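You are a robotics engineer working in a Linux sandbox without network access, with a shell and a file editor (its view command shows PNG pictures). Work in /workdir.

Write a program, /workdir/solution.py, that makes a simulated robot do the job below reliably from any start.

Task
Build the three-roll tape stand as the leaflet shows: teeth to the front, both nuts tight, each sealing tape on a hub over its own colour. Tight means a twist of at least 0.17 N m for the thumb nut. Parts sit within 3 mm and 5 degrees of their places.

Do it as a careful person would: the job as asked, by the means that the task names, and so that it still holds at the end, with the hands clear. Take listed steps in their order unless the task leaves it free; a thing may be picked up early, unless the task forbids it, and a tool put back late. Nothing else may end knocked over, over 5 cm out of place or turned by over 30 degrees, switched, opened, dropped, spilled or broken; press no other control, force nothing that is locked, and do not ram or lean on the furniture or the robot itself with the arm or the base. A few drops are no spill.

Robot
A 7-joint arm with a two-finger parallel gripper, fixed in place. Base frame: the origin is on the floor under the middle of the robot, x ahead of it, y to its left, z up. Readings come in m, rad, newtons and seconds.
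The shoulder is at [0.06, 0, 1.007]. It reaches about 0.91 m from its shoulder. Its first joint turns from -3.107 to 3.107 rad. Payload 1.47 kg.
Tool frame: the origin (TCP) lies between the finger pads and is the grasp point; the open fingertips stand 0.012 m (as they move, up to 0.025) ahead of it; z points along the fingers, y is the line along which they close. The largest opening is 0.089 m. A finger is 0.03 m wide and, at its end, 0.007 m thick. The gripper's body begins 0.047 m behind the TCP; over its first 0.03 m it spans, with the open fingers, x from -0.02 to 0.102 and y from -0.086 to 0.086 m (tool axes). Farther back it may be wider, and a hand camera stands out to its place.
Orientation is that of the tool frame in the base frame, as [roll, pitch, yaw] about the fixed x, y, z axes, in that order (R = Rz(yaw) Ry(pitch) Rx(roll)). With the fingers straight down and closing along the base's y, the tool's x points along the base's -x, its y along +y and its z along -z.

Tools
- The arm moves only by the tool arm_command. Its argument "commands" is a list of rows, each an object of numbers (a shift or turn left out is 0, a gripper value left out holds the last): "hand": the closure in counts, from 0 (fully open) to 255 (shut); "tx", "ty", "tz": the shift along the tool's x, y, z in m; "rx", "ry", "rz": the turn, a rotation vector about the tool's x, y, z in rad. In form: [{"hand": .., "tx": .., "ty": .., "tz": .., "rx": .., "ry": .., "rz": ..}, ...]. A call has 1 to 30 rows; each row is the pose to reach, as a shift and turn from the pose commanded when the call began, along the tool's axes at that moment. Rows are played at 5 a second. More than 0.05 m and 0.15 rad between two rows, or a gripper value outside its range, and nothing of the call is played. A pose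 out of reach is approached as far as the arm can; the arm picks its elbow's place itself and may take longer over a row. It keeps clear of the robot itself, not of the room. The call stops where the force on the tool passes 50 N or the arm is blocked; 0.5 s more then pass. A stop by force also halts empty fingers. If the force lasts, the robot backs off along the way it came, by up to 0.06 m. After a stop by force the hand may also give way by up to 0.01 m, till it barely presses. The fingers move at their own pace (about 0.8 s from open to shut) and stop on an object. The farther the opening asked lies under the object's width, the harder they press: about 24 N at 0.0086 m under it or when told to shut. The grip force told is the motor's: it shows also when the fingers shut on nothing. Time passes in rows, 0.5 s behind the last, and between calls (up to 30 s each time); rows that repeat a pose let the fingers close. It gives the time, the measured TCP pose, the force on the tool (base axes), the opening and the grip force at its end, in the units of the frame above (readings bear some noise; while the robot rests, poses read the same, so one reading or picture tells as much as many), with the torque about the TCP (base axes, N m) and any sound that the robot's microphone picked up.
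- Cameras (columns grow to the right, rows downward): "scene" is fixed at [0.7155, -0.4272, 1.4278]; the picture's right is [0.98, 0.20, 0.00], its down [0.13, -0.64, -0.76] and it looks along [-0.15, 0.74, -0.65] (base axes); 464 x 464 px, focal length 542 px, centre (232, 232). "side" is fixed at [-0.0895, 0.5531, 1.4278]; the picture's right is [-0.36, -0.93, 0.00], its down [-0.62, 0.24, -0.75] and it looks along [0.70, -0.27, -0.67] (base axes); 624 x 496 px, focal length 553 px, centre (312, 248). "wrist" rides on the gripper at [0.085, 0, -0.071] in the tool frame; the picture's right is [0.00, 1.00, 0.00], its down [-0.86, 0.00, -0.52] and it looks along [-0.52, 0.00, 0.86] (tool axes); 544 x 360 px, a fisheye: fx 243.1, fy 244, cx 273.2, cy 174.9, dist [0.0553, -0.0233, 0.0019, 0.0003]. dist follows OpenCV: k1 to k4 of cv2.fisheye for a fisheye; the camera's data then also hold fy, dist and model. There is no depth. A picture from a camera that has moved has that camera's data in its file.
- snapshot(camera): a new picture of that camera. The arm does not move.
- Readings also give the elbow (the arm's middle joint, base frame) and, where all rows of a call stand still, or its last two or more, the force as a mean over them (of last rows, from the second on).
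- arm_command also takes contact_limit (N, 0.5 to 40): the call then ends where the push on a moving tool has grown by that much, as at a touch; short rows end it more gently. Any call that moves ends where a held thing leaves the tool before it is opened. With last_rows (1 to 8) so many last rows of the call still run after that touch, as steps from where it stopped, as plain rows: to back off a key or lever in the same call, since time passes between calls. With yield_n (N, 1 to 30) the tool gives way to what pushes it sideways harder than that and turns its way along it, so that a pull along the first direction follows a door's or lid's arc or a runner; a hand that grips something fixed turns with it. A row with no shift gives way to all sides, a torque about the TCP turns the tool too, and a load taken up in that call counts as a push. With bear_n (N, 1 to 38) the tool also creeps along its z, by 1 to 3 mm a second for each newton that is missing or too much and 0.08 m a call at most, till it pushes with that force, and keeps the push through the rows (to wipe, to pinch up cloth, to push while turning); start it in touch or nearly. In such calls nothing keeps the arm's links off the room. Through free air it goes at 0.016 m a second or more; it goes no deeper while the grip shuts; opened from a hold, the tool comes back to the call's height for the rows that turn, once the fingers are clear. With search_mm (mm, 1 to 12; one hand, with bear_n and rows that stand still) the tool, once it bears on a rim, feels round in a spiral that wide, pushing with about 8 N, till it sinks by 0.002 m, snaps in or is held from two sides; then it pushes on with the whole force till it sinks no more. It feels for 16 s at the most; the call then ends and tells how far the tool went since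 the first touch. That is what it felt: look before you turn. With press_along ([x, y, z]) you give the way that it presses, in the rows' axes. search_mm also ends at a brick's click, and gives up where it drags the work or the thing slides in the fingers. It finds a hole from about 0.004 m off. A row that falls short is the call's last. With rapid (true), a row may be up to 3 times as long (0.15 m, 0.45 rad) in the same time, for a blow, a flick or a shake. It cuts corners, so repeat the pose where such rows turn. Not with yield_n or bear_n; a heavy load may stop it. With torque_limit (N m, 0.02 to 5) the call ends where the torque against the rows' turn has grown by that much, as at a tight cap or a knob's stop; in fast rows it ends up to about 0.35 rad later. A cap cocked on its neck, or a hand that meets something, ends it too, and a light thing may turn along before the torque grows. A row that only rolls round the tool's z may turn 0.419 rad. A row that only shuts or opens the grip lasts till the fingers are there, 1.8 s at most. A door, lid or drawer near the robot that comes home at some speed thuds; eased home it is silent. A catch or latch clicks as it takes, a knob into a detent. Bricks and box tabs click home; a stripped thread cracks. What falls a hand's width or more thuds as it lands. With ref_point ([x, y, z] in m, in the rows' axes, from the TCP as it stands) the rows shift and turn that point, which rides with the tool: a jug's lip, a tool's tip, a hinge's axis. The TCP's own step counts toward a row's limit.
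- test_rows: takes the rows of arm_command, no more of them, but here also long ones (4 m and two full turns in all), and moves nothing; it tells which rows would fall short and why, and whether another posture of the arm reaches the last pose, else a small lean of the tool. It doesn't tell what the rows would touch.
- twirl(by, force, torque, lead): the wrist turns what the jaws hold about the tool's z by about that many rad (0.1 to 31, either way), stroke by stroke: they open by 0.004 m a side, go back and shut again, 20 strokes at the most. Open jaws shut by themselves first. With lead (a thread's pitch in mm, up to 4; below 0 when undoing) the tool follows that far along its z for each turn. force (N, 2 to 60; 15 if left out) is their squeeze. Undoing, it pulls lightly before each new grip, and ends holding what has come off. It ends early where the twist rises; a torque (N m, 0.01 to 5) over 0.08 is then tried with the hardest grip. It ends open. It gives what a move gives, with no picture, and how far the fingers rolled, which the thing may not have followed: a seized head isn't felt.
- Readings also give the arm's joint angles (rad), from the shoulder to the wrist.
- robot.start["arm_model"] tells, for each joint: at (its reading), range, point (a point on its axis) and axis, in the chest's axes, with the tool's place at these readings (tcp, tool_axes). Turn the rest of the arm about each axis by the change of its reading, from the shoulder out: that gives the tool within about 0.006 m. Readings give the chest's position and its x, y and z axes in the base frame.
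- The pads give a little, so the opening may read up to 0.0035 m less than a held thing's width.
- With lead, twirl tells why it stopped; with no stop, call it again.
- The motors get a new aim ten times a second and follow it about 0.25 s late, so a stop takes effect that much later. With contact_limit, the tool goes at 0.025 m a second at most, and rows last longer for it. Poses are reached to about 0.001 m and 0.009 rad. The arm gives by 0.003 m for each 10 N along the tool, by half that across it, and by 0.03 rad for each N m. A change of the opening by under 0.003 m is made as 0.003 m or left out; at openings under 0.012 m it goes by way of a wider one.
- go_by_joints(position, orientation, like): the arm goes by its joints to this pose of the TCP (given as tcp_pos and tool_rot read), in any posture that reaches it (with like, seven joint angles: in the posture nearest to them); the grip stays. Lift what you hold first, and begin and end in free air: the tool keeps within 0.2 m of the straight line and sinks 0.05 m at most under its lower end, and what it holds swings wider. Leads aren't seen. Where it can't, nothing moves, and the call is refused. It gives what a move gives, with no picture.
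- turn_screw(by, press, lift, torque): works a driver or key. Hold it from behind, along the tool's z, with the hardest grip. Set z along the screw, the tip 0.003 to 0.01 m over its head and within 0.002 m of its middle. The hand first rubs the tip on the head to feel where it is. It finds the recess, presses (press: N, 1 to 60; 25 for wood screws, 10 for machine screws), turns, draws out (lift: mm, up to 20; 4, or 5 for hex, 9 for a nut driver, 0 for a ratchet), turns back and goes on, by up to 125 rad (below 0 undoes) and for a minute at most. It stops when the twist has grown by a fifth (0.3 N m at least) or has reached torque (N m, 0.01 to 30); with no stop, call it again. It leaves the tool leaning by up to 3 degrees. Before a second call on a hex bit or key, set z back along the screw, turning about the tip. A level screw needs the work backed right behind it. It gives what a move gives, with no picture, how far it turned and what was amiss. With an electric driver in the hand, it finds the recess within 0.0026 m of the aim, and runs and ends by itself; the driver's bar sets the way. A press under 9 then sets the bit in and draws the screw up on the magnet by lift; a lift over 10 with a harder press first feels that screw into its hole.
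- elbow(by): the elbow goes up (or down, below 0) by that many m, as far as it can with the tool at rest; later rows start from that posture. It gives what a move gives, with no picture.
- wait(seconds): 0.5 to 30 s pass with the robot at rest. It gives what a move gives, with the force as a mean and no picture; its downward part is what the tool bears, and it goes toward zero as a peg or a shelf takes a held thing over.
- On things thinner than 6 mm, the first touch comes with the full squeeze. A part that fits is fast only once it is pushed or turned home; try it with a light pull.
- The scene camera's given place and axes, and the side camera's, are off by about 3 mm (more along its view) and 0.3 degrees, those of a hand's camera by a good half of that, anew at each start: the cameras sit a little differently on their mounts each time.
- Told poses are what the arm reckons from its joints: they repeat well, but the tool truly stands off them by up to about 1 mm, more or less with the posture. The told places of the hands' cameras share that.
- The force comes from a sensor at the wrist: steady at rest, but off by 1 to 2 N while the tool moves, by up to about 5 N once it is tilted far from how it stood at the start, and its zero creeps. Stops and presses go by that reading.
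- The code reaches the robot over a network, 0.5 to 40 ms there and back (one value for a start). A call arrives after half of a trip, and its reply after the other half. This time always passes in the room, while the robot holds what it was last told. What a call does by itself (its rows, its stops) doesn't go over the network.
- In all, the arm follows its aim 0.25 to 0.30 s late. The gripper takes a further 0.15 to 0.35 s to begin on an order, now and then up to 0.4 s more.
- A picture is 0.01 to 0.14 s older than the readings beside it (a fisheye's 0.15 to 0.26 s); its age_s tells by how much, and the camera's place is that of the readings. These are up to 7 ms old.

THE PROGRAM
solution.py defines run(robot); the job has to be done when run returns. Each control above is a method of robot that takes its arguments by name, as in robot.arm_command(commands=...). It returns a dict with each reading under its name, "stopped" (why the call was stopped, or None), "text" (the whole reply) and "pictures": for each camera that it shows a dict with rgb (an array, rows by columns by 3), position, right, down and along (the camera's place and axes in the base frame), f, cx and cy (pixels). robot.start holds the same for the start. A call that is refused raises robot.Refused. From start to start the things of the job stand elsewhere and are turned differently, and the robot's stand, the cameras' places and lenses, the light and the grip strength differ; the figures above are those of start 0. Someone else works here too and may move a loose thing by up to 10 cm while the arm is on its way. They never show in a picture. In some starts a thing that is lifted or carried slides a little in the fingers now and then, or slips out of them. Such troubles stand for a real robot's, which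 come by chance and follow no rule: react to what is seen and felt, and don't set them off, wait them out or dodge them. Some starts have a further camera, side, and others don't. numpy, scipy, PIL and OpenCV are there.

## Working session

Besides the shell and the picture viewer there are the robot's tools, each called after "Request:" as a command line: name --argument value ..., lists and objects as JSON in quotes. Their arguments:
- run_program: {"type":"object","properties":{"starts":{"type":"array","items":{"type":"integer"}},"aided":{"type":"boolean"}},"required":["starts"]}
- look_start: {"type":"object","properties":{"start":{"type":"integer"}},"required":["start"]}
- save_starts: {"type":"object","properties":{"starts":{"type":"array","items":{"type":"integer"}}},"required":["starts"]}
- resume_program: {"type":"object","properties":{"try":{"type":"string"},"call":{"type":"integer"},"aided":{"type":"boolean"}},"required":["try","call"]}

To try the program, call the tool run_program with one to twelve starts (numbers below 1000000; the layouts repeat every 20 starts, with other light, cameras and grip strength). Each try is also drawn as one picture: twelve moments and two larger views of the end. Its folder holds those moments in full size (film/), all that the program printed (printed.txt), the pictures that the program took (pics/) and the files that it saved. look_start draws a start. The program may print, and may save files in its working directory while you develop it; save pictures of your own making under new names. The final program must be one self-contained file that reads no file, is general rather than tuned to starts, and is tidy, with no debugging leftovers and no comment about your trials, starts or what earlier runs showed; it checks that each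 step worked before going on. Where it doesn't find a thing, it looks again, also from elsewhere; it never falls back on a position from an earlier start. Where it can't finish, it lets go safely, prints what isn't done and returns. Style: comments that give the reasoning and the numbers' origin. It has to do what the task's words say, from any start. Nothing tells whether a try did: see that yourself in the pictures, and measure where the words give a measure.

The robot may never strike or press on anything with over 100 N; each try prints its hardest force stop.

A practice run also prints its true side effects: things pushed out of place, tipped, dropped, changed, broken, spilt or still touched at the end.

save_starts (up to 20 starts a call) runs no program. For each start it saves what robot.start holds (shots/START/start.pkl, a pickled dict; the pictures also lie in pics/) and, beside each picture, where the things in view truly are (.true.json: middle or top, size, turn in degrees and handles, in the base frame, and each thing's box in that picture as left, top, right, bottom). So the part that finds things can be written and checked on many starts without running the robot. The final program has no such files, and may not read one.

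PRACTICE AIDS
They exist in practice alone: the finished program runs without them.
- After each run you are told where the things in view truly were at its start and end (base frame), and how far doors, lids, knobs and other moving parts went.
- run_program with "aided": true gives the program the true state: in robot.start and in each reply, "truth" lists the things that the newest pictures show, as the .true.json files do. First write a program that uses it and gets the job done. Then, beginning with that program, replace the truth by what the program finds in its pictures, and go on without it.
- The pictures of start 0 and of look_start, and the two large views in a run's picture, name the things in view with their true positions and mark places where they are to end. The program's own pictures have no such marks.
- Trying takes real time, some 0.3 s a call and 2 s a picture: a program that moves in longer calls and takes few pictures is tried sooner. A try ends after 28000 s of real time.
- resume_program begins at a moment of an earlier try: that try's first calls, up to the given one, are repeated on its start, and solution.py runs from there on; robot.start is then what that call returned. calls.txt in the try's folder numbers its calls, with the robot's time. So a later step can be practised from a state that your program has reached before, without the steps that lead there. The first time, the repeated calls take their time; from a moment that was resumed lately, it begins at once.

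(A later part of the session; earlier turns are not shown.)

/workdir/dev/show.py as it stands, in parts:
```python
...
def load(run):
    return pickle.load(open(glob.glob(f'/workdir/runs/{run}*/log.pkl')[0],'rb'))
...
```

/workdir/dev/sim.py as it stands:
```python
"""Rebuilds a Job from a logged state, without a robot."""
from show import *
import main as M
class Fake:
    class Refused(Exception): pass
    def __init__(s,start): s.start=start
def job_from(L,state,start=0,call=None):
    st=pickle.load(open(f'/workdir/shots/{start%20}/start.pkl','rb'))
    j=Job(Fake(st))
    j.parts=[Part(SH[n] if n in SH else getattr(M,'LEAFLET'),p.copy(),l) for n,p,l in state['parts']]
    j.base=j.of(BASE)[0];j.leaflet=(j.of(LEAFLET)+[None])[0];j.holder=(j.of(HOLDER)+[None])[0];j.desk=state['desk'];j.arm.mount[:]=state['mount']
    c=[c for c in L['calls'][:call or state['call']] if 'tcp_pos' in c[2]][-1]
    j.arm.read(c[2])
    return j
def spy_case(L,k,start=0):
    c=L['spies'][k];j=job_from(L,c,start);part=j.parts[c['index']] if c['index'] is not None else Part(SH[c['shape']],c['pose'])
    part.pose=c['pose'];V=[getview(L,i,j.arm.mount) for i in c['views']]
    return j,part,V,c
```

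```bash
cd /workdir/dev && export OMP_NUM_THREADS=1 && cat > t60.py <<'EOF'
"""Final true offsets of tapes and hubs in their bays, for aided runs"""
import sys,glob,pickle,numpy as np
np.set_printoptions(precision=1,suppress=True,linewidth=200)
for pat in sys.argv[1:]:
  for f in sorted(glob.glob(f'/workdir/runs/{pat}*/log.pkl')):
    try: L=pickle.load(open(f,'rb'))
    except Exception as e: continue
    last=None
    for c in L['calls']:
        T=c[2].get('truth') if isinstance(c[2],dict) else None
        if not T or c[0]!='snapshot': continue
        names=[t['name'] for t in T]
        if 'tape stand base' in names and names.count('sealing tape')==3 and names.count('cheek plate')==4: last=T
    if not last: continue
    B=[t for t in last if t['name']=='tape stand base'][0]
    y=np.radians(B['turn'] if 'turn' in B else B['yaw']);R=np.array([[np.cos(y),np.sin(y),0],[-np.sin(y),np.cos(y),0],[0,0,1]]);o=np.array([*B['centre'][:2],.730])
    loc=lambda p:R@(np.array(p)-o)*1000
    def near(name,bs,y,z):
        out=[];tl=[]
        for b in bs:
            c=[(loc(t['centre']),t['tilt']) for t in last if t['name']==name]
            c=[(p,t) for p,t in c if abs(p[0]-b)<8 and abs(p[1]-y)<5 and abs(p[2]-z)<5]
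            out.append(c[0][0][0]-b if c else np.nan);tl.append(c[0][1] if c else -1)
        return np.array(out),tl
    bar=[loc(t['centre']) for t in last if t['name']=='tear bar']
    bar=bool(bar) and abs(bar[0][2]-66)<3 and abs(bar[0][1]+50)<6
    t,tt=near('sealing tape',(-42,0,42),25,59.5)
    if np.isnan(t).all(): continue
    h,_=near('roll hub',(-42,0,42),25,59.5);p,pt=near('cheek plate',(-63,-21,21,63),0,42)
    print(f.split('/')[3],'BAR' if bar else '---','tape',t,tt,'hub',h,'plates',p,pt)
EOF
python t60.py 02 03 040 041 044 045 046
```

```text
020_start23 BAR tape [-1.3  0.4  0.8] [90, 90, 90] hub [0.9 0.4 0.8] plates [ 0.9  0.1 -0.4  0.3] [0, 0, 0, 0]
021_start21 BAR tape [-1.6 -0.5 -1.2] [90, 90, 90] hub [ 0.7 -0.5 -1.7] plates [ 0.2 -0.1  0.1  0.3] [0, 0, 0, 0]
021_start22 BAR tape [ 1.5  0.5 -0.1] [90, 90, 90] hub [1.5 0.5 0.4] plates [ 0.  -0.1 -0.2 -0. ] [0, 0, 0, 0]
021_start24 BAR tape [1.  1.  0.5] [90, 90, 90] hub [1.  1.  0.5] plates [0.7 0.8 0.8 0.6] [0, 0, 0, 0]
021_start25 BAR tape [-1.8  1.4  0.2] [90, 90, 90] hub [0.4 1.4 0.2] plates [ 0.6  0.2 -0.2  0.2] [0, 0, 0, 0]
021_start33 BAR tape [-1.4  0.6 -1.4] [90, 89, 90] hub [-0.4  0.6 -1.4] plates [-0. -0. -0.  0.] [0, 0, 0, 0]
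022_start26 BAR tape [-1.7 -0.4  0.1] [90, 90, 90] hub [-0.9 -1.1  0.1] plates [-0.1  0.5  1.   0.1] [0, 0, 0, 0]
022_start27 BAR tape [-1.   0.9 -1.5] [90, 90, 90] hub [ 0.4  0.2 -1.5] plates [ 0.7 -0.3  0.3  0. ] [0, 0, 0, 0]
022_start29 BAR tape [-0.4  nan  nan] [90, -1, -1] hub [-0.4  nan  nan] plates [0.4 1.3 0.9 0.6] [0, 1, 0, 0]
022_start30 BAR tape [1.2 nan nan] [90, -1, -1] hub [1.2 nan nan] plates [ 0.5 -0.2  0.4 -0.4] [0, 0, 0, 0]
022_start32 BAR tape [-0.2  0.5  0.7] [90, 90, 90] hub [-0.2  0.5  0.7] plates [0.  0.8 0.5 0.7] [0, 0, 0, 0]
022_start34 BAR tape [-1.   0.2  0.4] [90, 90, 90] hub [ 0.4 -0.6  0.4] plates [-0.2  0.2 -0.2  0.2] [0, 0, 0, 0]
029_start50 BAR tape [ 0.1 -1.3  nan] [90, 90, -1] hub [ 0.1 -0.5  nan] plates [ 0.4  0.4  0.4 -0.4] [0, 0, 0, 0]
029_start51 BAR tape [-1.5 -0.1  nan] [90, 90, -1] hub [-0.1 -0.1  nan] plates [ 0.4 -0.4  0.2 -0.4] [0, 0, 0, 0]
029_start52 BAR tape [-0.2  nan  nan] [90, -1, -1] hub [-0.2  nan  nan] plates [ 0.  -0.2  0.2  0.3] [0, 0, 0, 0]
029_start53 BAR tape [-2.   0.9 -1.4] [90, 90, 90] hub [-2.   0.9 -0.5] plates [ 0.   0.6  0.4 -0. ] [0, 0, 0, 0]
029_start54 BAR tape [-2.4 -2.  -0.1] [90, 90, 90] hub [-2.4 -0.6 -0.1] plates [-0.2  0.2 -0.2 -0.6] [0, 0, 0, 0]
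029_start55 BAR tape [-1.6 -1.5  0.2] [90, 91, 90] hub [ 0.3  0.8 -0.7] plates [ 0.6  0.4  0.5 -0. ] [0, 0, 0, 0]
029_start56 BAR tape [-0.3 -0.9 -0.3] [90, 90, 90] hub [ 0.5 -0.2 -0.3] plates [-0.3 -0.2  0.4 -0.4] [0, 0, 0, 0]
029_start57 BAR tape [-0.2 -0.9 -0.3] [90, 90, 90] hub [-0.2 -0.9 -0.3] plates [-0.3  0.5  0.4  0.3] [0, 0, 0, 0]
029_start58 BAR tape [1.9 1.5 1.6] [89, 90, 90] hub [1.9 0.6 1.6] plates [0.4 0.9 0.9 0.5] [0, 0, 0, 0]
029_start59 BAR tape [-2.1  nan  nan] [90, -1, -1] hub [-0.7  nan  nan] plates [ 0.4 -0.   0.   0.5] [0, 0, 0, 0]
030_start60 BAR tape [-0.3  0.6  0.2] [90, 90, 90] hub [0.6 0.6 0.2] plates [0.8 0.9 0.9 0.5] [0, 0, 0, 0]
030_start61 BAR tape [-1.6  0.8  0.2] [90, 90, 90] hub [-0.2  0.8  0.2] plates [-0.3 -0.1  0.1  0.3] [0, 0, 0, 0]
030_start62 BAR tape [-1.5  1.1  0.3] [90, 90, 90] hub [-1.5  0.4  0.3] plates [0.6 0.4 0.9 0. ] [0, 0, 0, 0]
030_start63 BAR tape [-1.3  1.4  1.1] [90, 90, 90] hub [-0.3  1.4 -0.1] plates [-0.3  0.1  0.6  0.3] [0, 0, 0, 0]
030_start64 BAR tape [-1.5  0.5 -1.3] [90, 90, 90] hub [-0.5  0.5 -1.3] plates [ 0.1  0.1 -0.1 -0.1] [0, 0, 0, 0]
030_start65 BAR tape [0.2 2.1 1.8] [90, 90, 90] hub [0.7 2.1 0.9] plates [0.7 1.3 1.  0.6] [0, 0, 0, 0]
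030_start66 BAR tape [ 0.2  0.7 -1.5] [90, 90, 90] hub [ 1.6 -0.1 -1.5] plates [-0.1 -0.3 -0.4  0.1] [0, 0, 0, 0]
030_start67 BAR tape [ 0.4  0.2 -0.7] [90, 90, 90] hub [ 0.4  0.2 -0.7] plates [ 0.7 -0.3  0.3  0.8] [0, 0, 0, 0]
030_start68 BAR tape [ 0.2  0.4 -0.2] [90, 90, 90] hub [ 0.2  0.4 -0.2] plates [ 0.  -0.1  0.1  0.3] [0, 0, 0, 0]
030_start69 BAR tape [-1.2  0.2 -0.2] [90, 90, 90] hub [ 0.2  0.2 -0.2] plates [-0.1  0.9  0.5  0.2] [0, 0, 0, 0]
030_start71 BAR tape [-2.5  0.3 -1.1] [90, 90, 90] hub [-1.7 -1.1 -1.1] plates [ 0.4 -0.4 -0.4  0.4] [0, 0, 0, 0]
031_start70 BAR tape [1.2 1.3 0.3] [90, 90, 90] hub [1.2 1.3 0.3] plates [0.5 0.5 0.4 0.3] [0, 0, 0, 0]
032_start72 BAR tape [-1.7  0.9  1.7] [90, 90, 90] hub [-0.4 -0.   0.7] plates [ 0.  -0.2 -0.8 -0. ] [0, 0, 0, 0]
032_start73 BAR tape [-0.4  0.5  0.1] [90, 90, 90] hub [0.6 0.5 0.1] plates [-0.2 -0.4  0.4  0.2] [0, 0, 0, 0]
032_start74 BAR tape [-0.2 -2.2  0.4] [90, 90, 90] hub [ 1.2  0.  -0.4] plates [-0.2  0.2 -0.2  0.2] [0, 0, 0, 0]
032_start75 BAR tape [-1.6 -1.1  1.2] [89, 90, 90] hub [-1.6 -1.1  0.8] plates [ 0.4 -0.   0.  -0.4] [0, 0, 0, 0]
032_start76 BAR tape [-0.9 -0.3 -1.1] [90, 90, 90] hub [-0.9 -0.3 -1.1] plates [-1.  -0.2 -0.4 -1.2] [0, 0, 0, 0]
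032_start77 BAR tape [-1.6 -0.3 -0.3] [90, 90, 90] hub [-0.2 -0.3 -0.3] plates [ 0.5 -0.2  0.4 -0.4] [0, 0, 0, 0]
032_start78 BAR tape [0.6 1.5 0.6] [90, 90, 90] hub [ 0.1  1.5 -0.3] plates [0.4 0.4 0.5 0.1] [0, 0, 0, 0]
032_start79 BAR tape [-0.7 -0.7 -0.2] [90, 90, 90] hub [-1.6 -1.6 -0.2] plates [-0.5 -0.  -0.9 -0.4] [0, 0, 0, 0]
032_start80 BAR tape [-0.8 -0.3 -2. ] [90, 90, 90] hub [ 0.1  0.1 -1.1] plates [-0.1  0.4  0.   0.5] [0, 0, 0, 1]
032_start81 BAR tape [-0.2 -0.5 -0.3] [90, 90, 90] hub [-0.2 -0.5 -0.3] plates [0.2 0.8 0.1 0.3] [0, 0, 0, 0]
032_start82 BAR tape [ 0.9  1.4 -0.2] [90, 90, 90] hub [ 0.9  0.6 -0.8] plates [-0.1  0.4  0.3  0.1] [0, 0, 0, 0]
032_start83 BAR tape [-0.1  0.4  0.1] [90, 90, 90] hub [ 0.9  0.4 -0.1] plates [-0.3  0.1  0.8  0.6] [0, 0, 0, 0]
044_start206 BAR tape [-2.   0.  -2.3] [90, 90, 90] hub [-2.  -0.7 -2.3] plates [-0.1 -0.3 -0.4 -0.5] [0, 0, 0, 0]
044_start208 BAR tape [1.7 0.  nan] [90, 89, -1] hub [1.7 0.  nan] plates [1.1 0.8 0.1 2. ] [0, 0, 1, 3]
044_start210 BAR tape [-0.9 -0.3  0.3] [90, 90, 90] hub [-2.3 -0.3  0.3] plates [-0.3  0.4  1.   0.3] [0, 0, 0, 0]
044_start212 BAR tape [-2.4 -0.4  0.3] [90, 90, 90] hub [-2.4 -0.8 -0.1] plates [ 0.  -0.2  0.2 -0. ] [0, 0, 0, 0]
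044_start214 BAR tape [-1.2  0.7  0.9] [90, 90, 90] hub [-1.2  0.7  0.9] plates [-0.   0.2 -0.2 -0.6] [0, 0, 0, 0]
044_start216 BAR tape [-1.1 -0.3 -0.3] [90, 90, 90] hub [-1.1 -0.3 -0.3] plates [-1.  -1.   0.4 -0.4] [0, 0, 0, 0]
044_start217 BAR tape [-1.7  1.1  0.3] [90, 90, 90] hub [-1.7  1.1  0.3] plates [0.4 0.4 1.  0.3] [0, 0, 0, 0]
045_start221 --- tape [ 0.7  0.3 -0.3] [90, 90, 90] hub [ 1.5  0.3 -0.3] plates [ 0.2 -0.1  0.1 -0.2] [0, 0, 0, 0]
045_start223 --- tape [1.3 nan nan] [90, -1, -1] hub [1.3 nan nan] plates [ 0.9  0.4 -0.4  0.1] [0, 0, 0, 0]
045_start224 --- tape [ 0.8 -0.1 -0.4] [90, 90, 90] hub [-0.2 -0.1 -0.4] plates [-0.2 -0.8  0.2 -1. ] [0, 0, 0, 0]
045_start228 --- tape [ 0.2 -2.1 -1.9] [90, 90, 90] hub [ 0.2 -1.3 -0.2] plates [ 0.  -0.1 -0.8 -0.6] [0, 0, 0, 0]
045_start229 --- tape [ 0.2 -3.4 -0.2] [90, 90, 90] hub [ 0.6 -0.2 -0.2] plates [ 0.4 -0.4  0.5 -0.8] [0, 0, 0, 0]
045_start235 --- tape [ 0.6 -0.2 -1.6] [90, 90, 90] hub [ 0.6 -0.2 -1.6] plates [-0.1  0.4 -0.1 -0.6] [0, 0, 0, 0]
045_start237 --- tape [ 0.5  0.3 -0.4] [90, 90, 90] hub [0.5 0.3 0.3] plates [0.4 0.4 0.2 0.3] [0, 0, 0, 0]
045_start239 --- tape [ 1.1 -1.6  1.1] [90, 90, 90] hub [1.1 0.7 1.1] plates [ 0.4 -0.   0.   0.5] [0, 0, 0, 0]
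046_start231 --- tape [-1.5 -0.1 -0.1] [90, 90, 89] hub [-0.1 -0.1 -0.9] plates [-0.4 -0.4 -0.4 -0.4] [0, 0, 0, 0]
046_start238 --- tape [-0.4  0.6 -0.3] [90, 90, 90] hub [ 0.5  1.4 -0.3] plates [1.2 0.4 0.5 0. ] [0, 0, 0, 0]
046_start243 --- tape [0.4 0.8 0.3] [90, 90, 90] hub [0.4 0.8 0.3] plates [0.6 0.1 0.6 0.3] [0, 0, 0, 0]
046_start244 --- tape [-3.3 -0.7 -0.9] [90, 90, 90] hub [-1.1 -1.6 -0.9] plates [ 0.  -0.5 -0.2 -0.4] [0, 0, 0, 0]
046_start245 --- tape [-0.3 -0.2 -0.6] [90, 90, 90] hub [-0.3 -0.2 -0.6] plates [-0.1 -0.4  0.   0.6] [0, 0, 0, 0]
046_start248 --- tape [-0.8  1.5  1.1] [90, 90, 90] hub [-0.8  1.5  0.2] plates [ 0.4 -0.   0.5  0.1] [0, 0, 0, 0]
046_start256 --- tape [-0.3 -0.3 -0.9] [90, 90, 90] hub [ 0.5 -0.3 -0.3] plates [-1.  -0.2 -1.  -0.4] [0, 0, 0, 0]
046_start259 --- tape [-2.1  1.6  0.7] [90, 90, 90] hub [0.2 0.7 0.7] plates [ 0.8 -0.   0.5  0.5] [0, 0, 0, 0]
```

```bash
cd /workdir && sed -n 60,130p src/a_head.py; sed -n 1,82p src/e_job.py; cat src/d_arm.py
```

```text
    rel = inv(a) @ b
    return np.r_[rel[:3, 3], Rotation.from_matrix(rel[:3, :3]).as_rotvec()]


def inv(pose):
    return np.linalg.inv(pose)


def place(pose, points):
    return np.asarray(points, float) @ pose[:3, :3].T + pose[:3, 3]


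def spot(pose):
    """The pose's place, with the base frame's axes."""
    return shift(*pose[:3, 3])


def heading(pose):
    return np.arctan2(pose[1, 0], pose[0, 0])


def apart(a, b):
    """Level distance between two poses."""
    return np.linalg.norm(a[:2, 3] - b[:2, 3])


def backed(tool, distance):
    """The tool so far back up the steepest way that slides the pads along what is between them."""
    return shift(*distance * unit(Z - tool[2, 1] * tool[:3, 1])) @ tool


def unit(v):
    return v / (np.linalg.norm(v, axis=-1, keepdims=True) + 1e-12)


DOWN = turn(X, np.pi)  # fingers straight down, the camera's side toward +x
ABOUT = turn(Z, np.pi)
TIPPED, ROLLED = turn(Y, np.pi / 2), turn(X, np.pi / 2)


# ---------------------------------------------------------------- knowing where things are

class Part:
    def __init__(self, shape, pose, lost=False):
        self.shape, self.pose = shape, pose
        self.lost = lost      # it has to be searched for
        self.plain = 0.33     # the least support that confirms it; a part that is absent gets up to 0.25
        self.failures = 0     # tries to take it that came to nothing
        self.decoys = []      # poses where it seemed to be, but wasn't
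        self.strayed = False  # it was found off its place, so it may be in the way
        self.fast = False     # the nuts hold it to the base, so it can't have gone anywhere
        self.tight = False


def spun(shape, pose):
    """The same attitude; a round part is spun about its axis so that its y is level."""
    return pose @ turn(Z, np.arctan2(-pose[2, 1], -pose[2, 0])) if shape.round else pose


def levelled(shape, pose):
    """The pose tipped into the nearest attitude in which the part can rest on a level top."""
    pose = spun(shape, pose)
    ups = [pose[:3, :3] @ lie[2, :3] for lie in (*shape.lies, SAME, DOWN, ROLLED, inv(ROLLED))]
    up = max(ups, key=lambda up: up[2])
    middle = shift(*place(pose, shape.corners.mean(0)))
    return middle @ turn(unit(np.cross(up, Z)), np.arccos(min(up[2], 1))) @ inv(middle) @ pose


def settled(shape, pose):
    """Where a part comes to rest that is let go in this pose, in touch with a level top."""
    level = levelled(shape, pose)
    return shift(z=shape.span(pose)[0] - shape.span(level)[0]) @ level


def sits(shape, pose, seat):
    """Inside the task's 3 mm and 5 degrees by what the camera may err; and fully down."""
    step, angle = shape.offset(seat, pose)
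    return np.linalg.norm(step) < 2.6 and abs(step[2]) < 2 and angle < 3.5 * DEG


class Bench:
    """The things on the desk, and the looks that keep their poses up to date."""

    def __init__(self, robot):
        self.arm = Arm(robot, self.clearance)
        self.parts, self.base, self.holder, self.leaflet = [], None, None, None
        self.held, self.grip = None, None  # the part in the fingers, and its pose in the tool frame
        self.desk = DESK
        self.panorama = []                 # the first views of the whole desk

    def of(self, shape):
        return [part for part in self.parts if part.shape is shape]

    def others(self, *parts):
        return [(other.shape, other.pose) for other in self.parts if other not in parts and not other.lost]

    def clearance(self, points, *but):
        return min((shape.clearance(place(inv(pose), points)) for shape, pose in self.others(*but)), default=np.inf)

    def riders(self, carrier):
        """The parts that lie on the base or on a holder."""
        if carrier.shape not in STANDING:
            return []
        return [part for part in self.parts if part.shape not in STANDING and part is not self.held and not part.lost
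                and carrier.shape.clearance(place(inv(carrier.pose), [[*part.pose[:2, 3], self.desk + 2]])) < 0]

    def update(self, part, pose):
        for rider in self.riders(part):
            rider.pose = pose @ inv(part.pose) @ rider.pose
        part.pose, part.lost = pose, False

    # ------------------------------------------------------------ moving about

    def aloft(self, tool, load=np.inf):
        """The pose straight above, 25 mm clear of everything and of the finished stand's 90 mm.

        `load` is the height of the foot of a part that is yet to be taken there.
        """
        hand = hand_shape(18, 89)
        tops = [part.shape.span(part.pose)[1] for part in self.parts if part not in (self.held, self.leaflet)]


# ---------------------------------------------------------------- the arm

class Arm:
    """The robot's controls in mm, and a model of its joints to choose postures by."""

    def __init__(self, robot, clearance):
        self.robot, self.clearance = robot, clearance  # the latter tells how far points are from all things
        model = robot.start["arm_model"]
        chest = frame(1000 * np.array(robot.start["chest position"]), robot.start["chest axes"])
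        self.at, self.limits = np.array(model["at"]), np.array(model["range"])
        self.limits[3, 0] = 0.2  # the robot keeps its elbow bent by 0.3 rad or so
        self.pivots = place(chest, 1000 * np.array(model["point"]))
        self.axes = unit(np.array(model["axis"])) @ chest[:3, :3].T
        self.modelled = chest @ frame(1000 * np.array(model["tcp"]), model["tool_axes"])
        self.shoulder = self.pivots[0]
        self.mount = np.eye(4)
        self.read(robot.start)

    def read(self, reply):
        self.pose = shift(*1000 * np.array(reply["tcp_pos"]))
        self.pose[:3, :3] = Rotation.from_euler("xyz", reply["tool_rot"]).as_matrix()
        self.aim = self.pose
        self.width = 1000 * reply["width"]
        self.force, self.torque = np.array(reply["ft_force"]), np.array(reply["wrist_torque"])
        self.joints = np.array(reply["joint angles"])
        self.stopped = reply["stopped"]
        return reply

    def reckon(self, joints):
        """The tool's pose at these joint angles, how each joint shifts and turns it, and the joints' places."""
        pose, axes, pivots = np.eye(4), [], []
        for angle, pivot, axis in zip(joints - self.at, self.pivots, self.axes):
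            axes.append(pose[:3, :3] @ axis)
            pivots.append(place(pose, pivot))
            pose = pose @ shift(*pivot) @ turn(axis, angle) @ shift(*-pivot)
        pose = pose @ self.modelled
        return pose, np.hstack([np.cross(axes, pose[:3, 3] - pivots), axes]).T, pivots

    def solve(self, goal, joints):
        """Joint angles near the given ones that reach the goal; the third, the elbow's swivel, stays."""
        scale = np.repeat((1 / 300, 1), 3)  # a turn counts as its sweep at a forearm's length
        for _ in range(25):
            pose, slopes, _ = self.reckon(joints)
            miss = (gap(pose, goal).reshape(2, 3) @ pose[:3, :3].T).ravel() * scale
            if np.linalg.norm(miss) < 2e-3:
                return (joints + np.pi) % (2 * np.pi) - np.pi
            slopes = slopes * scale[:, None] * (1, 1, 0, 1, 1, 1, 1)
            step = slopes.T @ np.linalg.solve(slopes @ slopes.T + 1e-3 * np.eye(6), miss)
            joints = joints + step / max(1, abs(step).max() / 0.6)
        return None

    def strain(self, joints):
        """Grows near the joints' ends, as the elbow leaves its place on top, and as the wrist straightens."""
        if joints is None:
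            return np.inf
        room = np.minimum(joints - self.limits[:, 0], self.limits[:, 1] - joints)
        if room.min() < 0.1:
            return np.inf
        return (12 * ((0.7 - room).clip(0) ** 2).sum() + joints[2] ** 2 + 0.1 * joints[4] ** 2
                + 6 * max(0.5 - abs(joints[5]), 0) ** 2)

    def posture(self, goal, then=(), near=False, bound=np.inf):
        """The easiest joint angles at the goal, from which the poses `then` follow; and their strain.

        With `near`, the way from the present angles counts as well. A strain over `bound` is of no interest.
        """
        azimuth = self.azimuth(goal)
        # The fingers and the wrist, 250 mm behind them, have to keep off the robot's own column.
        if min(self.reach(pose @ shift(z=-back)) for pose in (goal, *then) for back in (0, 250)) < 190:
            return None, np.inf
        twists = (0, -1.5, 1.5) if goal[2, 2] > -0.8 else (0,)
        seeds = [np.array([azimuth - swivel / 2, 0.2, swivel, 1.3, twist, 1.0, azimuth - heading(goal)])
                 for swivel in (0, -0.5, 0.5, -1.0, 1.0) for twist in twists]
        best, least = None, bound
        for seed in seeds + near * [self.joints]:
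            if seed[2] ** 2 > least:
                continue
            chain = [self.solve(goal, seed)]
            for pose in then:
                if chain[-1] is not None:
                    joints = self.solve(pose, chain[-1])
                    chain.append(joints if joints is None or abs(joints - chain[-1]).max() < 1.5 else None)
            strain = max(map(self.strain, chain))
            if strain < least:
                # The housing at the end of the forearm stands 70 to 90 mm off the sixth joint's middle.
                strain += max(100 - self.clearance([self.reckon(joints)[2][5] for joints in chain]), 0) ** 2 / 25
                strain += near * 0.05 * ((chain[0] - self.joints) ** 2).sum()
            if strain < least:
                best, least = chain[0], strain
        return best, np.inf if best is None else least

    def azimuth(self, pose):
        return np.arctan2(*(pose[:3, 3] - self.shoulder)[1::-1])

    def reach(self, pose):
        return np.linalg.norm((pose[:3, 3] - self.shoulder)[:2])

    def stages(self, goal, end, count, aloft):
        """Poses and joint angles on the straight line to the goal, turned as the joints turn them."""
        origin = self.pose[:3, 3]
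        for share in np.arange(1, count) / count:
            like = self.joints + share * (end - self.joints)
            swung = self.reckon(like)[0]
            for stage in map(aloft, (shift(*origin + share * (goal[:3, 3] - origin) - swung[:3, 3]) @ swung, swung)):
                joints = self.solve(stage, like)
                if self.strain(joints) < np.inf and abs(joints - like).max() < 0.8:  # else the wrist flips over
                    yield stage, joints
                    break
        yield goal, end

    def travel(self, goal, then, aloft):
        """Goes by the joints, in stages so short that the tool keeps near the straight line.

        `aloft` raises a pose clear of all things; the tool may sink 12 mm under that as it tilts.
        """
        end, _ = self.posture(goal, then, near=True)
        if end is None:
            raise Trouble("a pose is out of reach")

        def true(first, second, share):
            pose = self.reckon(first[1] + share * (second[1] - first[1]))[0]
            on_line = first[0] + share * (second[0] - first[0])
            return (np.linalg.norm((pose - on_line)[:3, 3]) < 25 and (aloft(pose) - pose)[2, 3] < 12
                    and abs(second[1] - first[1]).max() < 3)  # so that a straight move turns the same way round

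        for count in (1, 2, 3, 4, 6, 9):
            stages = [(self.pose, self.joints), *self.stages(goal, end, count, aloft)]
            if all(true(*pair, share) for pair in zip(stages, stages[1:]) for share in (0.25, 0.5, 0.75)):
                break
        for stage, joints in stages[1:]:
            if not self.swing(stage, joints):
                self.move(stage)
            if self.stopped:
                raise Trouble(f"the arm was stopped on its way: {self.stopped}")

    def swing(self, goal, joints):
        try:
            return self.read(self.robot.go_by_joints(
                position=(goal[:3, 3] / 1000).tolist(), like=joints.tolist(),
                orientation=Rotation.from_matrix(goal[:3, :3]).as_euler("xyz").tolist()))
        except self.robot.Refused:
            return None

    def anchor(self):
        """Commands the pose that the tool truly has; after a push or a drag the two are up to 10 mm apart."""
        self.swing(self.pose, self.joints)

    def play(self, poses, opening=None, **options):
        """Plays one row for each pose."""
        rows = []
        for pose in poses:
            step = gap(self.aim, pose) / np.repeat((1000, 1), 3)
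            rows.append(dict(zip(("tx", "ty", "tz", "rx", "ry", "rz"), step.round(4).tolist())))
            if opening is not None:
                rows[-1]["hand"] = round(np.clip(255 * (1 - opening / 89.5), 0, 255))
        reply = self.read(self.robot.arm_command(commands=rows, **options))
        # Rows count from the pose commanded, which the motors only meet to 1 mm and 0.009 rad.
        off = gap(poses[-1], self.pose)
        if not self.stopped and np.linalg.norm(off[:3]) < 1.5 and np.linalg.norm(off[3:]) < 0.012:
            self.aim = poses[-1]
        return reply

    def line(self, goal, pace):
        step = gap(self.aim, goal)
        n = int(max(np.linalg.norm(step[:3]) / pace, np.linalg.norm(step[3:]) / 0.1)) + 1
        return [self.aim @ nudge(step * k / n) for k in range(1, n + 1)]

    def move(self, goal, pace=25.0, opening=None, within=6.0):
        """Goes straight to the goal, `pace` mm a row."""
        for _ in range(2):
            poses = self.line(goal, pace) + [goal]
            for first in range(0, len(poses), 30):
                self.play(poses[first:first + 30], opening)
                if self.stopped:
                    raise Trouble(f"the arm was stopped: {self.stopped}")
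            if np.linalg.norm(gap(goal, self.pose)[:3]) < within:
                return
            self.anchor()
        raise Trouble("the arm fell short")

    def feel(self, goal, limit=4.0):
        """Goes slowly toward the goal till something pushes back. Returns the mm that were left.

        The force reads 1 to 2 N off while the tool moves, so only a touch that recurs counts.
        """
        left, zero, way = np.inf, self.force, unit(goal[:3, 3] - self.pose[:3, 3])
        for _ in range(5):
            self.play((self.line(goal, 3.0) + [goal])[:30], contact_limit=limit)
            before, left = left, np.linalg.norm(goal[:3, 3] - self.pose[:3, 3])
            if left < 1.5 or before - left < 1.5 or (zero - self.force) @ way > limit:
                break
        return left

    def jaws(self, opening):
        self.play([self.aim], opening)

    def rest(self):
        """Waits half a second for fresh readings."""
        aim = self.aim
        self.read(self.robot.wait(seconds=0.5))
        self.aim = aim

    def look(self):
        self.rest()  # a picture is up to 0.26 s old
        return View(self.robot.snapshot(camera="wrist")["pictures"]["wrist"], self.pose, self.width, self.mount)
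```

```bash
cd /workdir && cat src/c_vision.py; cat dev/t57.py; cat dev/rec.py
```

```text
# ---------------------------------------------------------------- seeing

class View:
    """A wrist picture. `mount` corrects the camera's told pose and is shared by all views."""

    def __init__(self, picture, tool, width, mount, heeded=None):
        self.picture, self.rgb = picture, picture["rgb"]
        self.smooth = cv2.GaussianBlur(self.rgb.astype(np.float32), (0, 0), 0.7)
        self.tool, self.width, self.mount = tool, width, mount
        self.fingers = fingers_shape(round(width), round(width), 1.5)
        self.heeded = np.ones(self.rgb.shape[:2], np.float32) if heeded is None else heeded
        self.told = frame(1000 * np.array(picture["position"]), [picture[k] for k in ("right", "down", "along")])
        self.focal = np.array([picture["f"], picture["fy"]])
        self.centre = np.array([picture["cx"], picture["cy"]]) - 0.5  # OpenCV counts from a pixel's middle
        self.dist = np.r_[np.asarray(picture["dist"])[::-1], 1.0]

    @property
    def camera(self):
        return self.told @ self.mount

    def project(self, points, camera=None):
        """Pixels of points, by OpenCV's fisheye model."""
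        local = place(inv(self.camera if camera is None else camera), points)
        radius = np.hypot(local[..., 0], local[..., 1]) + 1e-9
        angle = np.arctan2(radius, local[..., 2]).clip(max=1.5)
        scale = angle * np.polyval(self.dist, angle ** 2) / radius
        return self.centre + self.focal * local[..., :2] * scale[..., None]

    def in_frame(self, pixels):
        """Inside the lens's circle and above the gripper's body, which fills the last 45 rows."""
        rows = pixels[..., 1]
        return ((np.linalg.norm(pixels - self.centre, axis=-1) < 1.05 * self.focal[0])
                & (rows > 4) & (rows < len(self.rgb) - 48))

    def sees(self, points, others=()):
        """Which points are in the frame and hidden neither by the fingers nor by other parts."""
        seen = self.in_frame(self.project(points))
        for shape, pose in [(self.fingers, self.tool), *others]:
            back = inv(pose)
            seen[seen] = ~shape.hides(place(back, self.camera[:3, 3]), place(back, points[seen]))
        return seen

    def outline(self, shape, pose, others=()):
        """Points and tangents, in the shape's own frame, of its edges that show here."""
        points, tangents = shape.outline(place(inv(pose), self.camera[:3, 3]))
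        if shape.name == "pads":
            return points, tangents
        seen = self.sees(place(pose, points), others)
        columns, rows = self.project(place(pose, points[seen])).round().astype(int).T
        seen[seen] = self.heeded[rows, columns] > 0
        return points[seen], tangents[seen]

    def heeding(self, weights):
        return View(self.picture, self.tool, self.width, self.mount, weights)

    def without(self, others):
        """This view, but heedless of the edges that the other things account for."""
        view = self.heeding(self.heeded.copy())
        for shape, pose in others:
            points, tangents = self.outline(shape, pose, [other for other in others if other[1] is not pose])
            ends = self.project(place(pose, np.stack([points - 2.5 * tangents, points + 2.5 * tangents], 1)))
            cv2.polylines(view.heeded, list(ends.round().astype(np.int32)), False, 0, 2)
        return view

    def since(self, old):
        """This view, heeding next to nothing but what has changed since an old one from the same pose."""
        now, before = (np.log(view.smooth + 15) for view in (self, old))
        now -= np.median(now - before, axis=(0, 1))
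        near = np.ones((5, 5))  # the pose repeats to a pixel or two
        changed = np.maximum(now - cv2.dilate(before, near), cv2.erode(before, near) - now).max(2) > 0.12
        changed = cv2.morphologyEx(changed.astype(np.float32), cv2.MORPH_OPEN, np.ones((2, 2)))
        return self.heeding(cv2.dilate(changed, np.ones((9, 9))).clip(0.01))

    def sample(self, pixels, picture=None):
        pixels = pixels.astype(np.float32)
        return cv2.remap(self.smooth if picture is None else picture, pixels[..., 0], pixels[..., 1], cv2.INTER_CUBIC)

    def match(self, shape, pose, reach, others=()):
        """Looks across each visible model edge, `reach` pixels each way, for an edge in the picture.

        Returns the model points, the normals and pixels of what was found, and weights from 0 to 1.
        """
        points, tangents = self.outline(shape, pose, others)
        if not len(points):
            return points, np.zeros((0, 2)), np.zeros((0, 2)), np.zeros(0)
        pixels = self.project(place(pose, points))
        along = unit(self.project(place(pose, points + 0.1 * tangents)) - pixels)
        normals = along[:, ::-1] * (1, -1)
        offsets = np.arange(-reach - 1, reach + 1.01, 0.25)
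        across = pixels[:, None] + normals[:, None] * offsets[:, None]
        strips = [self.sample(across + k * along[:, None]) for k in (-1.2, 0, 1.2)]
        profile = np.mean(strips, 0)
        level = profile.mean(2)[:, 2:-2] + 25
        slope = np.linalg.norm(profile[:, 4:] - profile[:, :-4], axis=2)
        # An edge that merely crosses the model's changes the picture along it as well.
        drift = np.linalg.norm(strips[2] - strips[0], axis=2)[:, 2:-2] / 2.4
        contrast = (slope - drift).clip(0) / level * self.sample(across, self.heeded)[:, 2:-2].clip(0, 1)
        weight = (contrast ** 2 / (contrast ** 2 + 0.045 ** 2))[:, 1:-1]
        peak = (slope[:, 1:-1] >= slope[:, 2:]) & (slope[:, 1:-1] >= slope[:, :-2])
        offsets = offsets[3:-3]
        merit = peak * weight * (0.6 + contrast[:, 1:-1].clip(max=0.4)) * np.exp(-(offsets / reach) ** 2)
        i, best = np.arange(len(points)), merit.argmax(1)
        a, b, c = slope[i, best], slope[i, best + 1], slope[i, best + 2]
        found = offsets[best] + 0.125 * ((a - c) / np.minimum(a - 2 * b + c, -1e-6)).clip(-1, 1)
        return points, normals, pixels + normals * found[:, None], (peak * weight)[i, best]

    def misses(self, pose, matches, camera=None):
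        """How many pixels the matched model points lie beside their edges."""
        points, normals, found, _ = matches
        return ((self.project(place(pose, points), camera) - found) * normals).sum(1)

    def edges(self):
        """Each pixel's edge direction, as a complex number with the angle doubled; 0 to 1 in size."""
        tone = np.log(self.smooth.clip(0) + 25)
        dx, dy = (cv2.Sobel(tone, cv2.CV_32F, *order, scale=0.125) for order in ((1, 0), (0, 1)))
        edges = -((dx + 1j * dy) ** 2).sum(2) / ((dx * dx + dy * dy).sum(2) + 0.06 ** 2) * self.heeded
        return cv2.GaussianBlur(np.dstack([edges.real, edges.imag]), (0, 0), 1.5)

    def votes(self, points, directions):
        """Which points show; and how well the picture agrees with an edge through them in each direction."""
        seen = self.sees(points)
        column, row = self.project(points[seen]).round().astype(int).T
        rays = unit(place(inv(self.camera), points[seen])).astype(np.float32)
        ways = (directions @ self.camera[:3, :3]).astype(np.float32)
        # How the directions run in the picture; the lens is taken to keep angles, as it nearly does.
        bend = (rays[:, 0] + 1j * rays[:, 1]) / (1 + rays[:, 2])
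        runs = ways[:, :1] + 1j * ways[:, 1:2] - bend * (ways @ rays.T + ways[:, 2:])
        edges = self.edges[row, column].view(np.complex64)[:, 0]
        return seen, (edges * runs.conj() ** 2).real / (abs(runs) ** 2 + 0.05)

    def flicker(self, row):
        """By what share the brightness varies from point to point of a straight row, or a pixel beside it."""
        pixels = self.project(row)
        normal = unit(pixels[-1] - pixels[0])[::-1] * (1, -1)
        strips = self.sample(pixels + np.arange(-1, 2)[:, None, None] * normal).mean(2)
        level = cv2.blur(strips, (21, 1))
        return np.median((abs(strips - level) / (level + 25))[:, self.sees(row)], axis=1).max()

    def colours(self, points):
        """The colours at those of the points that show."""
        points = points[self.sees(points)]
        return self.sample(self.project(points)[None])[0] if len(points) else np.zeros((0, 3))

    def tint(self, points):
        """The summed colour at the points, less its grey. Glare adds nothing to it."""
        colours = self.colours(points)
        return (colours - colours.mean(1, keepdims=True)).sum(0)


@functools.lru_cache(maxsize=None)
def leans(shape):
    """The ways a shape can lie or lean, so far apart that some corner's height differs by 9 mm."""
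    kept, profiles = [], np.full((1, len(shape.corners)), np.inf)
    grid = itertools.product(range(0, 181 // len(shape.flips), 2), [0] if shape.round else range(0, 360, 2))
    for lean in [*shape.lies, *(turn(Y, tilt * DEG) @ turn(Z, spin * DEG) for tilt, spin in grid)]:
        heights = (shape.corners - shape.corners.mean(0)) @ lean[2, :3]
        if np.ptp(heights) < 100 and abs(profiles - heights).max(1).min() > min(9, shape.radius / 4):
            kept.append(lean)
            profiles = np.vstack([profiles, heights])
    return kept


# Directions in space, about 25 degrees apart; the first eight are level.
DIRECTIONS = np.array([place(turn(Z, yaw * DEG) @ turn(Y, -slope * DEG), X)
                       for slope, step, span in ((0, 22.5, 180), (28, 30, 360), (58, 45, 360), (90, 1, 1))
                       for yaw in np.arange(0, span, step)])


def evidence(views, points, directions, quorum):
    """How well the views agree on an edge through each point in each direction. Near views count most."""
    total = np.zeros((len(directions), len(points)), np.float32)
    weights, counts = np.full(len(points), 1e-9), np.zeros(len(points))
    for view in views:
        seen, votes = view.votes(points, directions)
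        weight = 1 / ((points[seen] - view.camera[:3, 3]) ** 2).sum(1)
        total[:, seen] += weight * votes
        weights[seen] += weight
        counts += seen
    return total / weights * np.minimum(counts / quorum, 1)


def search(views, shape, lies, centre, radius, rise, cell, spins=None):
    """Yields poses of a shape, the likeliest first. It lies in one of the ways given, up to `rise` over `centre`.

    The evidence for edges is gathered in a grid of cubic cells. For each lie and spin, that along
    the edges which show from above is then summed for all places at once.
    """
    size = int(shape.radius / cell) + 2
    half, storeys = int(radius / cell) + size, int(rise / cell) + 1
    side = 2 * half + 1
    # At an unknown height, one view can't tell a part from a chance likeness nearer or farther along its rays.
    directions, quorum = (DIRECTIONS, 3) if rise else (DIRECTIONS[:8], 1)
    templates = []
    for lie in lies:
        lie = shift(z=-shape.span(lie)[0]) @ lie
        outline, tangents = shape.outline(place(inv(lie), 1e5 * Z))
        upright = shape.round and abs(lie[2, 2]) > 0.999
        for spin in spins or ([SAME] if upright else yaws(min(2.2 * cell / shape.radius / DEG, 20))):
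            rest = spin @ lie
            x, y, z = np.round(place(rest, outline) / cell).astype(int).T
            agree = abs(tangents @ rest[:3, :3].T @ directions.T)
            entries = np.column_stack([agree.argmax(1), (z * side + y + size) * side + x + size])
            templates.append((rest, np.unique(entries[agree.max(1) > 0.9], axis=0)))
    used = np.unique(np.concatenate([entries[:, 1] for _, entries in templates]) // side ** 2)
    level = cell * np.array([(x, y, 0) for y in range(-half, half + 1) for x in range(-half, half + 1)])
    grid = np.zeros((len(directions), used.max() + storeys + 1, side * side), np.int16)
    for layer in np.unique(used[:, None] + np.arange(storeys)):
        grid[:, layer] = np.round(60 * evidence(views, centre + level + cell * layer * Z, directions, quorum))
    grid = grid.reshape(len(directions), -1)
    found = []
    for rest, entries in templates:
        score = np.zeros(storeys * side * side, np.int16)
        for direction, offset in entries.tolist():
            score += grid[direction, offset:offset + len(score)]
        score = score.reshape(storeys, side, side)[:, :-2 * size, :-2 * size]
        best = score.max(0)
        peaks = np.argwhere(best == cv2.dilate(best, np.ones((7, 7))))
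        for y, x in peaks[np.argsort(-best[tuple(peaks.T)])[:300 // len(templates) + 3]]:
            step = cell * np.array([x + size - half, y + size - half, score[:, y, x].argmax()])
            found.append((best[y, x] / np.sqrt(len(entries)), shift(*centre + step) @ rest))
    return (pose for _, pose in sorted(found, key=lambda entry: -entry[0])[:3000])


def distinct(shape, poses, count):
    """The first so many of the poses that differ by 10 mm or 20 degrees."""
    kept = []
    for pose in poses:
        offsets = (shape.offset(pose, other) for other in kept)
        if not any(np.linalg.norm(step) < 10 and angle < 20 * DEG for step, angle in offsets):
            kept.append(pose)
        if len(kept) == count:
            break
    return kept


def adjust(misses, weights, amounts, reach):
    """One robust Gauss-Newton step; the amounts are in units of their own uncertainty.

    Returns the new amounts and the support: the share of the visible edges that the pictures bear out.
    """
    now, ones = misses(amounts), np.eye(len(amounts))
    slopes = np.column_stack([(misses(amounts + 1e-3 * e) - now) / 1e-3 for e in ones])
    step = np.zeros(len(amounts))
    for _ in range(6):
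        # Cauchy weights; neighbouring samples err alike, so each counts as good to a pixel only.
        trust = weights / (1 + ((now + slopes @ step) / (0.3 * reach)) ** 2)
        step = -np.linalg.solve(slopes.T @ (slopes * trust[:, None]) + ones, slopes.T @ (now * trust) + amounts)
    return amounts + step, np.mean(weights * np.exp(-((now + slopes @ step) / 0.9) ** 2))


def refine(views, shape, pose, spread, others=(), reaches=(4, 2.5, 1.5, 1.5), axes=None):
    """Fits a pose to the edges in the views, and returns it with its support.

    `spread` says how far the given pose may be off (mm and rad, 0 for not at all) along and about
    the axes of the pose `axes`; these are the base frame's, at the part's origin, if left out.
    """
    axes = spot(pose) if axes is None else axes
    spread = np.asarray(spread, float)
    free = np.eye(6)[spread > 0] * spread
    amounts, support = np.zeros(len(free)), 0.0

    def moved(by):
        return axes @ nudge(by @ free) @ inv(axes) @ pose

    def misses(by):
        return np.concatenate([view.misses(moved(by), match) for view, match in zip(views, matches)])

    for reach in reaches:
        matches = [view.match(shape, moved(amounts), reach, others) for view in views]
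        weights = np.concatenate([match[3] for match in matches])
        if len(weights) < 15:
            return pose, 0.0
        amounts, support = adjust(misses, weights, amounts, reach)
    return moved(amounts), support * len(weights) / (len(weights) + 8 * len(views))  # a few edges prove little


def glitter(views, shape, pose):
    """From 0.8 to 1.2 as teeth show where this pose has them on top; 1 if the views can't tell.

    The bar's edges are much the same whichever way round it lies. But its teeth make the brightness
    flicker by over 0.03, and a plain edge by under 0.025.
    """
    row = place(pose, shape.teeth)
    flickers = [view.flicker(row) for view in views if len(row) and pose[2, 2] > 0.7 and view.sees(row).sum() > 80]
    return np.clip((np.median(flickers) / 0.027) ** 0.25, 0.8, 1.2) if flickers else 1.0


def shortlist(views, shape, poses, spread, others, alikes, reach):
    """Refines all the poses roughly, and the best four with their lookalikes finely. Returns poses and supports."""
    rough = [refine(views, shape, pose, spread, others, (reach, 4, 2.5)) for pose in poses]
    return [refine(views, shape, pose @ alike, spread, others)
            for pose, _ in sorted(rough, key=lambda fit: -fit[1])[:4] for alike in alikes]


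def best_of(views, shape, poses, spread, others):
    return max(shortlist(views, shape, poses, spread, others, shape.lookalikes, 4),
               key=lambda fit: fit[1] * glitter(views, shape, fit[0]))


def calibrate(views, base):
    """Finds how the camera truly sits on the gripper from views of the base and of the finger pads.

    Sets the views' shared mount, and returns the base's pose and its support.
    """
    mount = views[0].mount
    seen = [refine([view], BASE, base, (5, 5, 3, 0.01, 0.01, 0.03), reaches=(7, 5, 3, 2, 1.5))[0] for view in views]
    on_base = [view.match(BASE, pose, 1.5) for view, pose in zip(views, seen)]
    # How far off may be: the mount, the base (the desk is level), and in each view the told
    # pose of the tool and the fingers, which have play along their closing line.
    spread = np.array([(2, 2, 2, 0.004, 0.004, 0.004), (10, 10, 10, 0, 0, 0.05)]
                      + [(0.3, 0.3, 0.3, 0.0005, 0.0005, 0.0005), (0, 0.6, 0, 0, 0, 0)] * len(views))
    amounts = np.zeros(np.count_nonzero(spread))

    def unpack(by):
        steps = spread.copy()
        steps[spread > 0] *= by
        return [nudge(step) for step in steps]

    def misses(by):
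        seat, moved, *errors = unpack(by)
        return np.concatenate(
            [view.misses(base @ moved, match, view.tool @ error @ inv(view.tool) @ view.told @ seat)
             for view, match, error in zip(views, on_base, errors[::2])]
            + [view.misses(view.tool @ play, match, view.told @ seat)
               for view, match, play in zip(views, on_pads, errors[1::2])])

    for reach in (8, 5, 3, 2, 1.5, 1.5):
        on_pads = [view.match(pads_shape(view.width), view.tool @ play, reach)
                   for view, play in zip(views, unpack(amounts)[3::2])]
        weights = np.concatenate([match[3] for match in on_base + on_pads])
        amounts, support = adjust(misses, weights, amounts, reach)
        mount[:] = unpack(amounts)[0]
    return base @ unpack(amounts)[1], support
"""t57.py RUN:k ...: repeats logged searches"""
from sim import *
import sys
for a in sys.argv[1:]:
    run,k=a.split(':');L=load(run);j,part,V,c=spy_case(L,int(k),int(run.split('start')[1]))
    p,q=j.spy(part,V,c['centre'],c['radius']);o,s=c['found']
    print(a,part.shape.name,'was',o[:3,3].round(),'%.2f'%s,'now',p[:3,3].round(),'%.2f'%q,'up %.2f'%p[2,2],flush=True)
"""Development recorder: keeps every view, fit and call of a run, and logs the job's decisions."""
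import sys,pickle,json,time,contextlib,traceback
import numpy as np
LOG={'views':[],'fits':[],'calls':[],'spies':[],'states':[]}
NAMES={'base':'tape stand base','tape on its hub':'sealing tape'}
def truth_near(M,part,pose=None):
    c=part.shape.corners;c=M.place(part.pose if pose is None else pose,(c.min(0)+c.max(0))/2)
    L=[t for d in [k[2] for k in LOG['calls'] if k[0]=='snapshot'][-1:] for t in d.get('truth',[]) if t['name']==NAMES.get(part.shape.name,part.shape.name)]
    if not L: return ''
    t=min(L,key=lambda t:np.linalg.norm(np.array(t['centre'])*1000-c))
    return f"err {(c-np.array(t['centre'])*1000).round(0)} tilt {t['tilt']}"
def g6(M,a,b): return (M.gap(a,b)*[1,1,1,1e3,1e3,1e3]).round(1)
def install(M,robot):
    np.set_printoptions(precision=1,suppress=True,linewidth=200)
    t0=time.time()
    def say(*a): print(f"[{len(LOG['calls'])} v{len(LOG['views'])-1} {time.time()-t0:.0f}s]",*a)
    init=M.View.__init__
    def vinit(s,picture,tool,width,mount,heeded=None):
        init(s,picture,tool,width,mount,heeded)
        if heeded is not None: s.n=[i for i,d in enumerate(LOG['views']) if d['picture'] is picture][0];return
        s.n=len(LOG['views'])
        LOG['views'].append(dict(picture=picture,tool=tool.copy(),width=width,mount=mount.copy()))
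    M.View.__init__=vinit
    ref=M.refine;last=[0]
    def refine(views,shape,pose,*a,**k):
        p,q=ref(views,shape,pose,*a,**k);last[0]=q
        return p,q
    M.refine=refine
    def keep(views,part,pose,q): LOG['fits'].append(dict(views=[v.n for v in views],shape=part.shape.name,after=pose.copy(),support=q,mount=views[0].mount.copy()))
    def state(s): return dict(parts=[(p.shape.name,p.pose.copy(),p.lost) for p in s.parts],more=[{k:v for k,v in vars(p).items() if k not in('shape','pose','lost')} for p in s.parts],tapes=[s.parts.index(t) for t in s.tapes],held=s.held is not None,desk=s.desk,mount=s.arm.mount.copy(),call=len(LOG['calls']))
    def wrap(cls,name):
        f=getattr(cls,name)
        def deco(g): setattr(cls,name,lambda s,*a,**k:g(f,s,*a,**k))
        return deco
    @wrap(M.Bench,'refit')
    def _(f,s,part,views,*a):
        b=part.pose;r=f(s,part,views,*a);keep(views,part,part.pose,last[0])
        say('  refit',part.shape.name,g6(M,b,part.pose),'%.2f'%last[0],'' if r else 'WEAK '+truth_near(M,part));return r
    bo=M.best_of
    def best_of(views,shape,poses,*a):
        p,q=bo(views,shape,poses,*a);part=M.Part(shape,poses[0]);keep(views,part,p,q)
        say('  best',shape.name,p[:3,3].round(0),'up',p[2,:3].round(2).tolist(),'%.2f'%q,truth_near(M,part,p));return p,q
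    M.best_of=best_of
    for nm in ('spy','spy_standing'):
      @wrap(M.Bench,nm)
      def _(f,s,part,views,centre,radius,**k):
        LOG['spies'].append(dict(state(s),shape=part.shape.name,pose=part.pose.copy(),views=[v.n for v in views],centre=centre.copy(),radius=radius,k=k,index=s.parts.index(part) if part in s.parts else None));n=len(LOG['spies'])-1
        p,q=f(s,part,views,centre,radius,**k);LOG['spies'][n]['found']=(p,q);say('spy',n,'r',radius,part.shape.name,p[:3,3].round(0),'up',p[2,:3].round(2).tolist(),'%.2f'%q,truth_near(M,part,p));return p,q
    @wrap(M.Bench,'stays')
    def _(f,s,part,views):
        if part.fast: return f(s,part,views)
        Q=[];M.refine=lambda *a,**k:(Q.append(ref(*a,**k)),Q[-1])[1]
        try: r=f(s,part,views)
        finally: M.refine=refine
        p,q=max(Q[1:],key=lambda t:t[1]);keep(views,part,part.pose,Q[0][1])
        say('  stays' if r else '  GONE',part.shape.name,len(views),'%.2f/%.2f'%(Q[0][1],q),g6(M,part.pose,p).round().astype(int),truth_near(M,part));return r
    @wrap(M.Handler,'regrip')
    def _(f,s,view):
        b=s.grip;f(s,view);p=s.held;q=ref([view],p.shape,p.pose,(.1,.1,.1,0,0,0),reaches=(1.5,))[1];keep([view],p,p.pose,q)
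        d=(M.gap(np.eye(4),s.grip@M.inv(b))*[1,1,1,1e3,1e3,1e3]).round(1)
        say('  held',p.shape.name,d,'%.2f'%q,'w%.1f'%s.arm.width,truth_near(M,p),'SLID' if np.linalg.norm(d[:3])>2.5 else '')
    @wrap(M.Handler,'choose')
    def _(f,s,part,*a):
        w=f(s,part,*a)
        say('choose',part.shape.name,w and ('cost %.1f w%d lean %.0f/%.0f room %.1f'%(w.grasp.cost,w.grasp.width,*[np.degrees(np.arcsin((p@w.grasp.pose)[2,0])) for p in (w.start,w.end)],s.room(w.start@w.grasp.pose,w.grasp,part)),w.end[:3,3].round().tolist(),w.end[2,:3].round(1).tolist()));return w
    @wrap(M.Arm,'feel')
    def _(f,s,*a):
        n=len(LOG['calls']);r=f(s,*a);say('  feel left %.1f'%r,'calls',len(LOG['calls'])-n,s.force);return r
    @wrap(M.Handler,'offer')
    def _(f,s,target,seat):
        r=f(s,target,seat);say('  offer',r,s.held and g6(M,target.pose@seat,s.arm.pose@s.grip));return r
    @wrap(M.Handler,'rake')
    def _(f,s,part):
        b=part.pose;r=f(s,part);say('RAKE',part.shape.name,r,b[:3,3].round(),(part.pose-b)[:3,3].round());return r
    @wrap(M.Job,'find_tape')
    def _(f,s,tape):
        f(s,tape);say('tape is',tape.shape.name,tape.pose[:3,3].round(),tape.pose[2,:3].round(2))
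    @wrap(M.Job,'advance')
    def _(f,s):
        LOG['states'].append(state(s));say('ADVANCE',[x.name for x in s.progress()[0]][:1],[p.shape.name for p in s.parts if p.lost]);return f(s)
    @wrap(M.Job,'tighten')
    def _(f,s,nut,seat):
        n=len(LOG['calls']);f(s,nut,seat)
        say('  tight',nut.tight,[(round(c[2]['fingers rolled'],1),(c[2]['stopped'] or '')[4:9]) for c in LOG['calls'][n:] if c[0]=='twirl'],[c[2]['wrist_torque'][2] for c in LOG['calls'][n:] if c[0]=='arm_command' and c[1]['commands'][-1]['rz']==.075])
    return say
class Spy:
    def __init__(s,r,cap): s.t0=time.time();s.cap=cap;s.r=r; s.start=r.start; s.Refused=r.Refused
    def __getattr__(s,n):
        def f(**k):
            if time.time()-s.t0>s.cap: raise TimeoutError('real time cap')
            try: d=getattr(s.r,n)(**k)
            except s.r.Refused as e:
                LOG['calls'].append((n,k,{'refused':str(e)},len(LOG['views'])));print('REFUSED',n,e,k if n!='arm_command' else '');raise
            LOG['calls'].append((n,k,{a:b for a,b in d.items() if a not in('pictures','text')},len(LOG['views'])))
            for a in set(d)-KNOWN:
                if not a.startswith(('stopped in','stops so')) and SEEN.get(a)!=d[a]: SEEN.update({a:d[a]} if 'hardest' in a else {});print('NEWKEY',len(LOG['calls']),n,a,d[a])
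            if d.get('stopped') and 'contact_limit' not in k and n!='twirl': print('   STOP',len(LOG['calls']),n,d['stopped'][:90])
            return d
        return f
SEEN={}
KNOWN={'taken','stopped','text','t','tcp_pos','tool_rot','ft_force','wrist_torque','width','grasp_force','joint angles','elbow','chest position','chest axes','pictures','truth','mean force','fingers rolled','strokes',"joints allow a turn about the tool's z of",'the tool went since the first touch'}
def main(M,robot,hook=None,cap=1800):
    out=open('log.txt','w',buffering=1)
    try:
        with contextlib.redirect_stdout(out):
            say=install(M,robot);LOG['start']={k:v for k,v in robot.start.items() if k!='pictures'}
            if hook: hook(M,say)
            M.run(Spy(robot,cap))
    except Exception as e:
        traceback.print_exc(file=out);print('FAILED',repr(e))
    finally:
        pickle.dump(LOG,open('log.pkl','wb'));out.close()
        print(open('log.txt').read().splitlines()[-1][:200])
```

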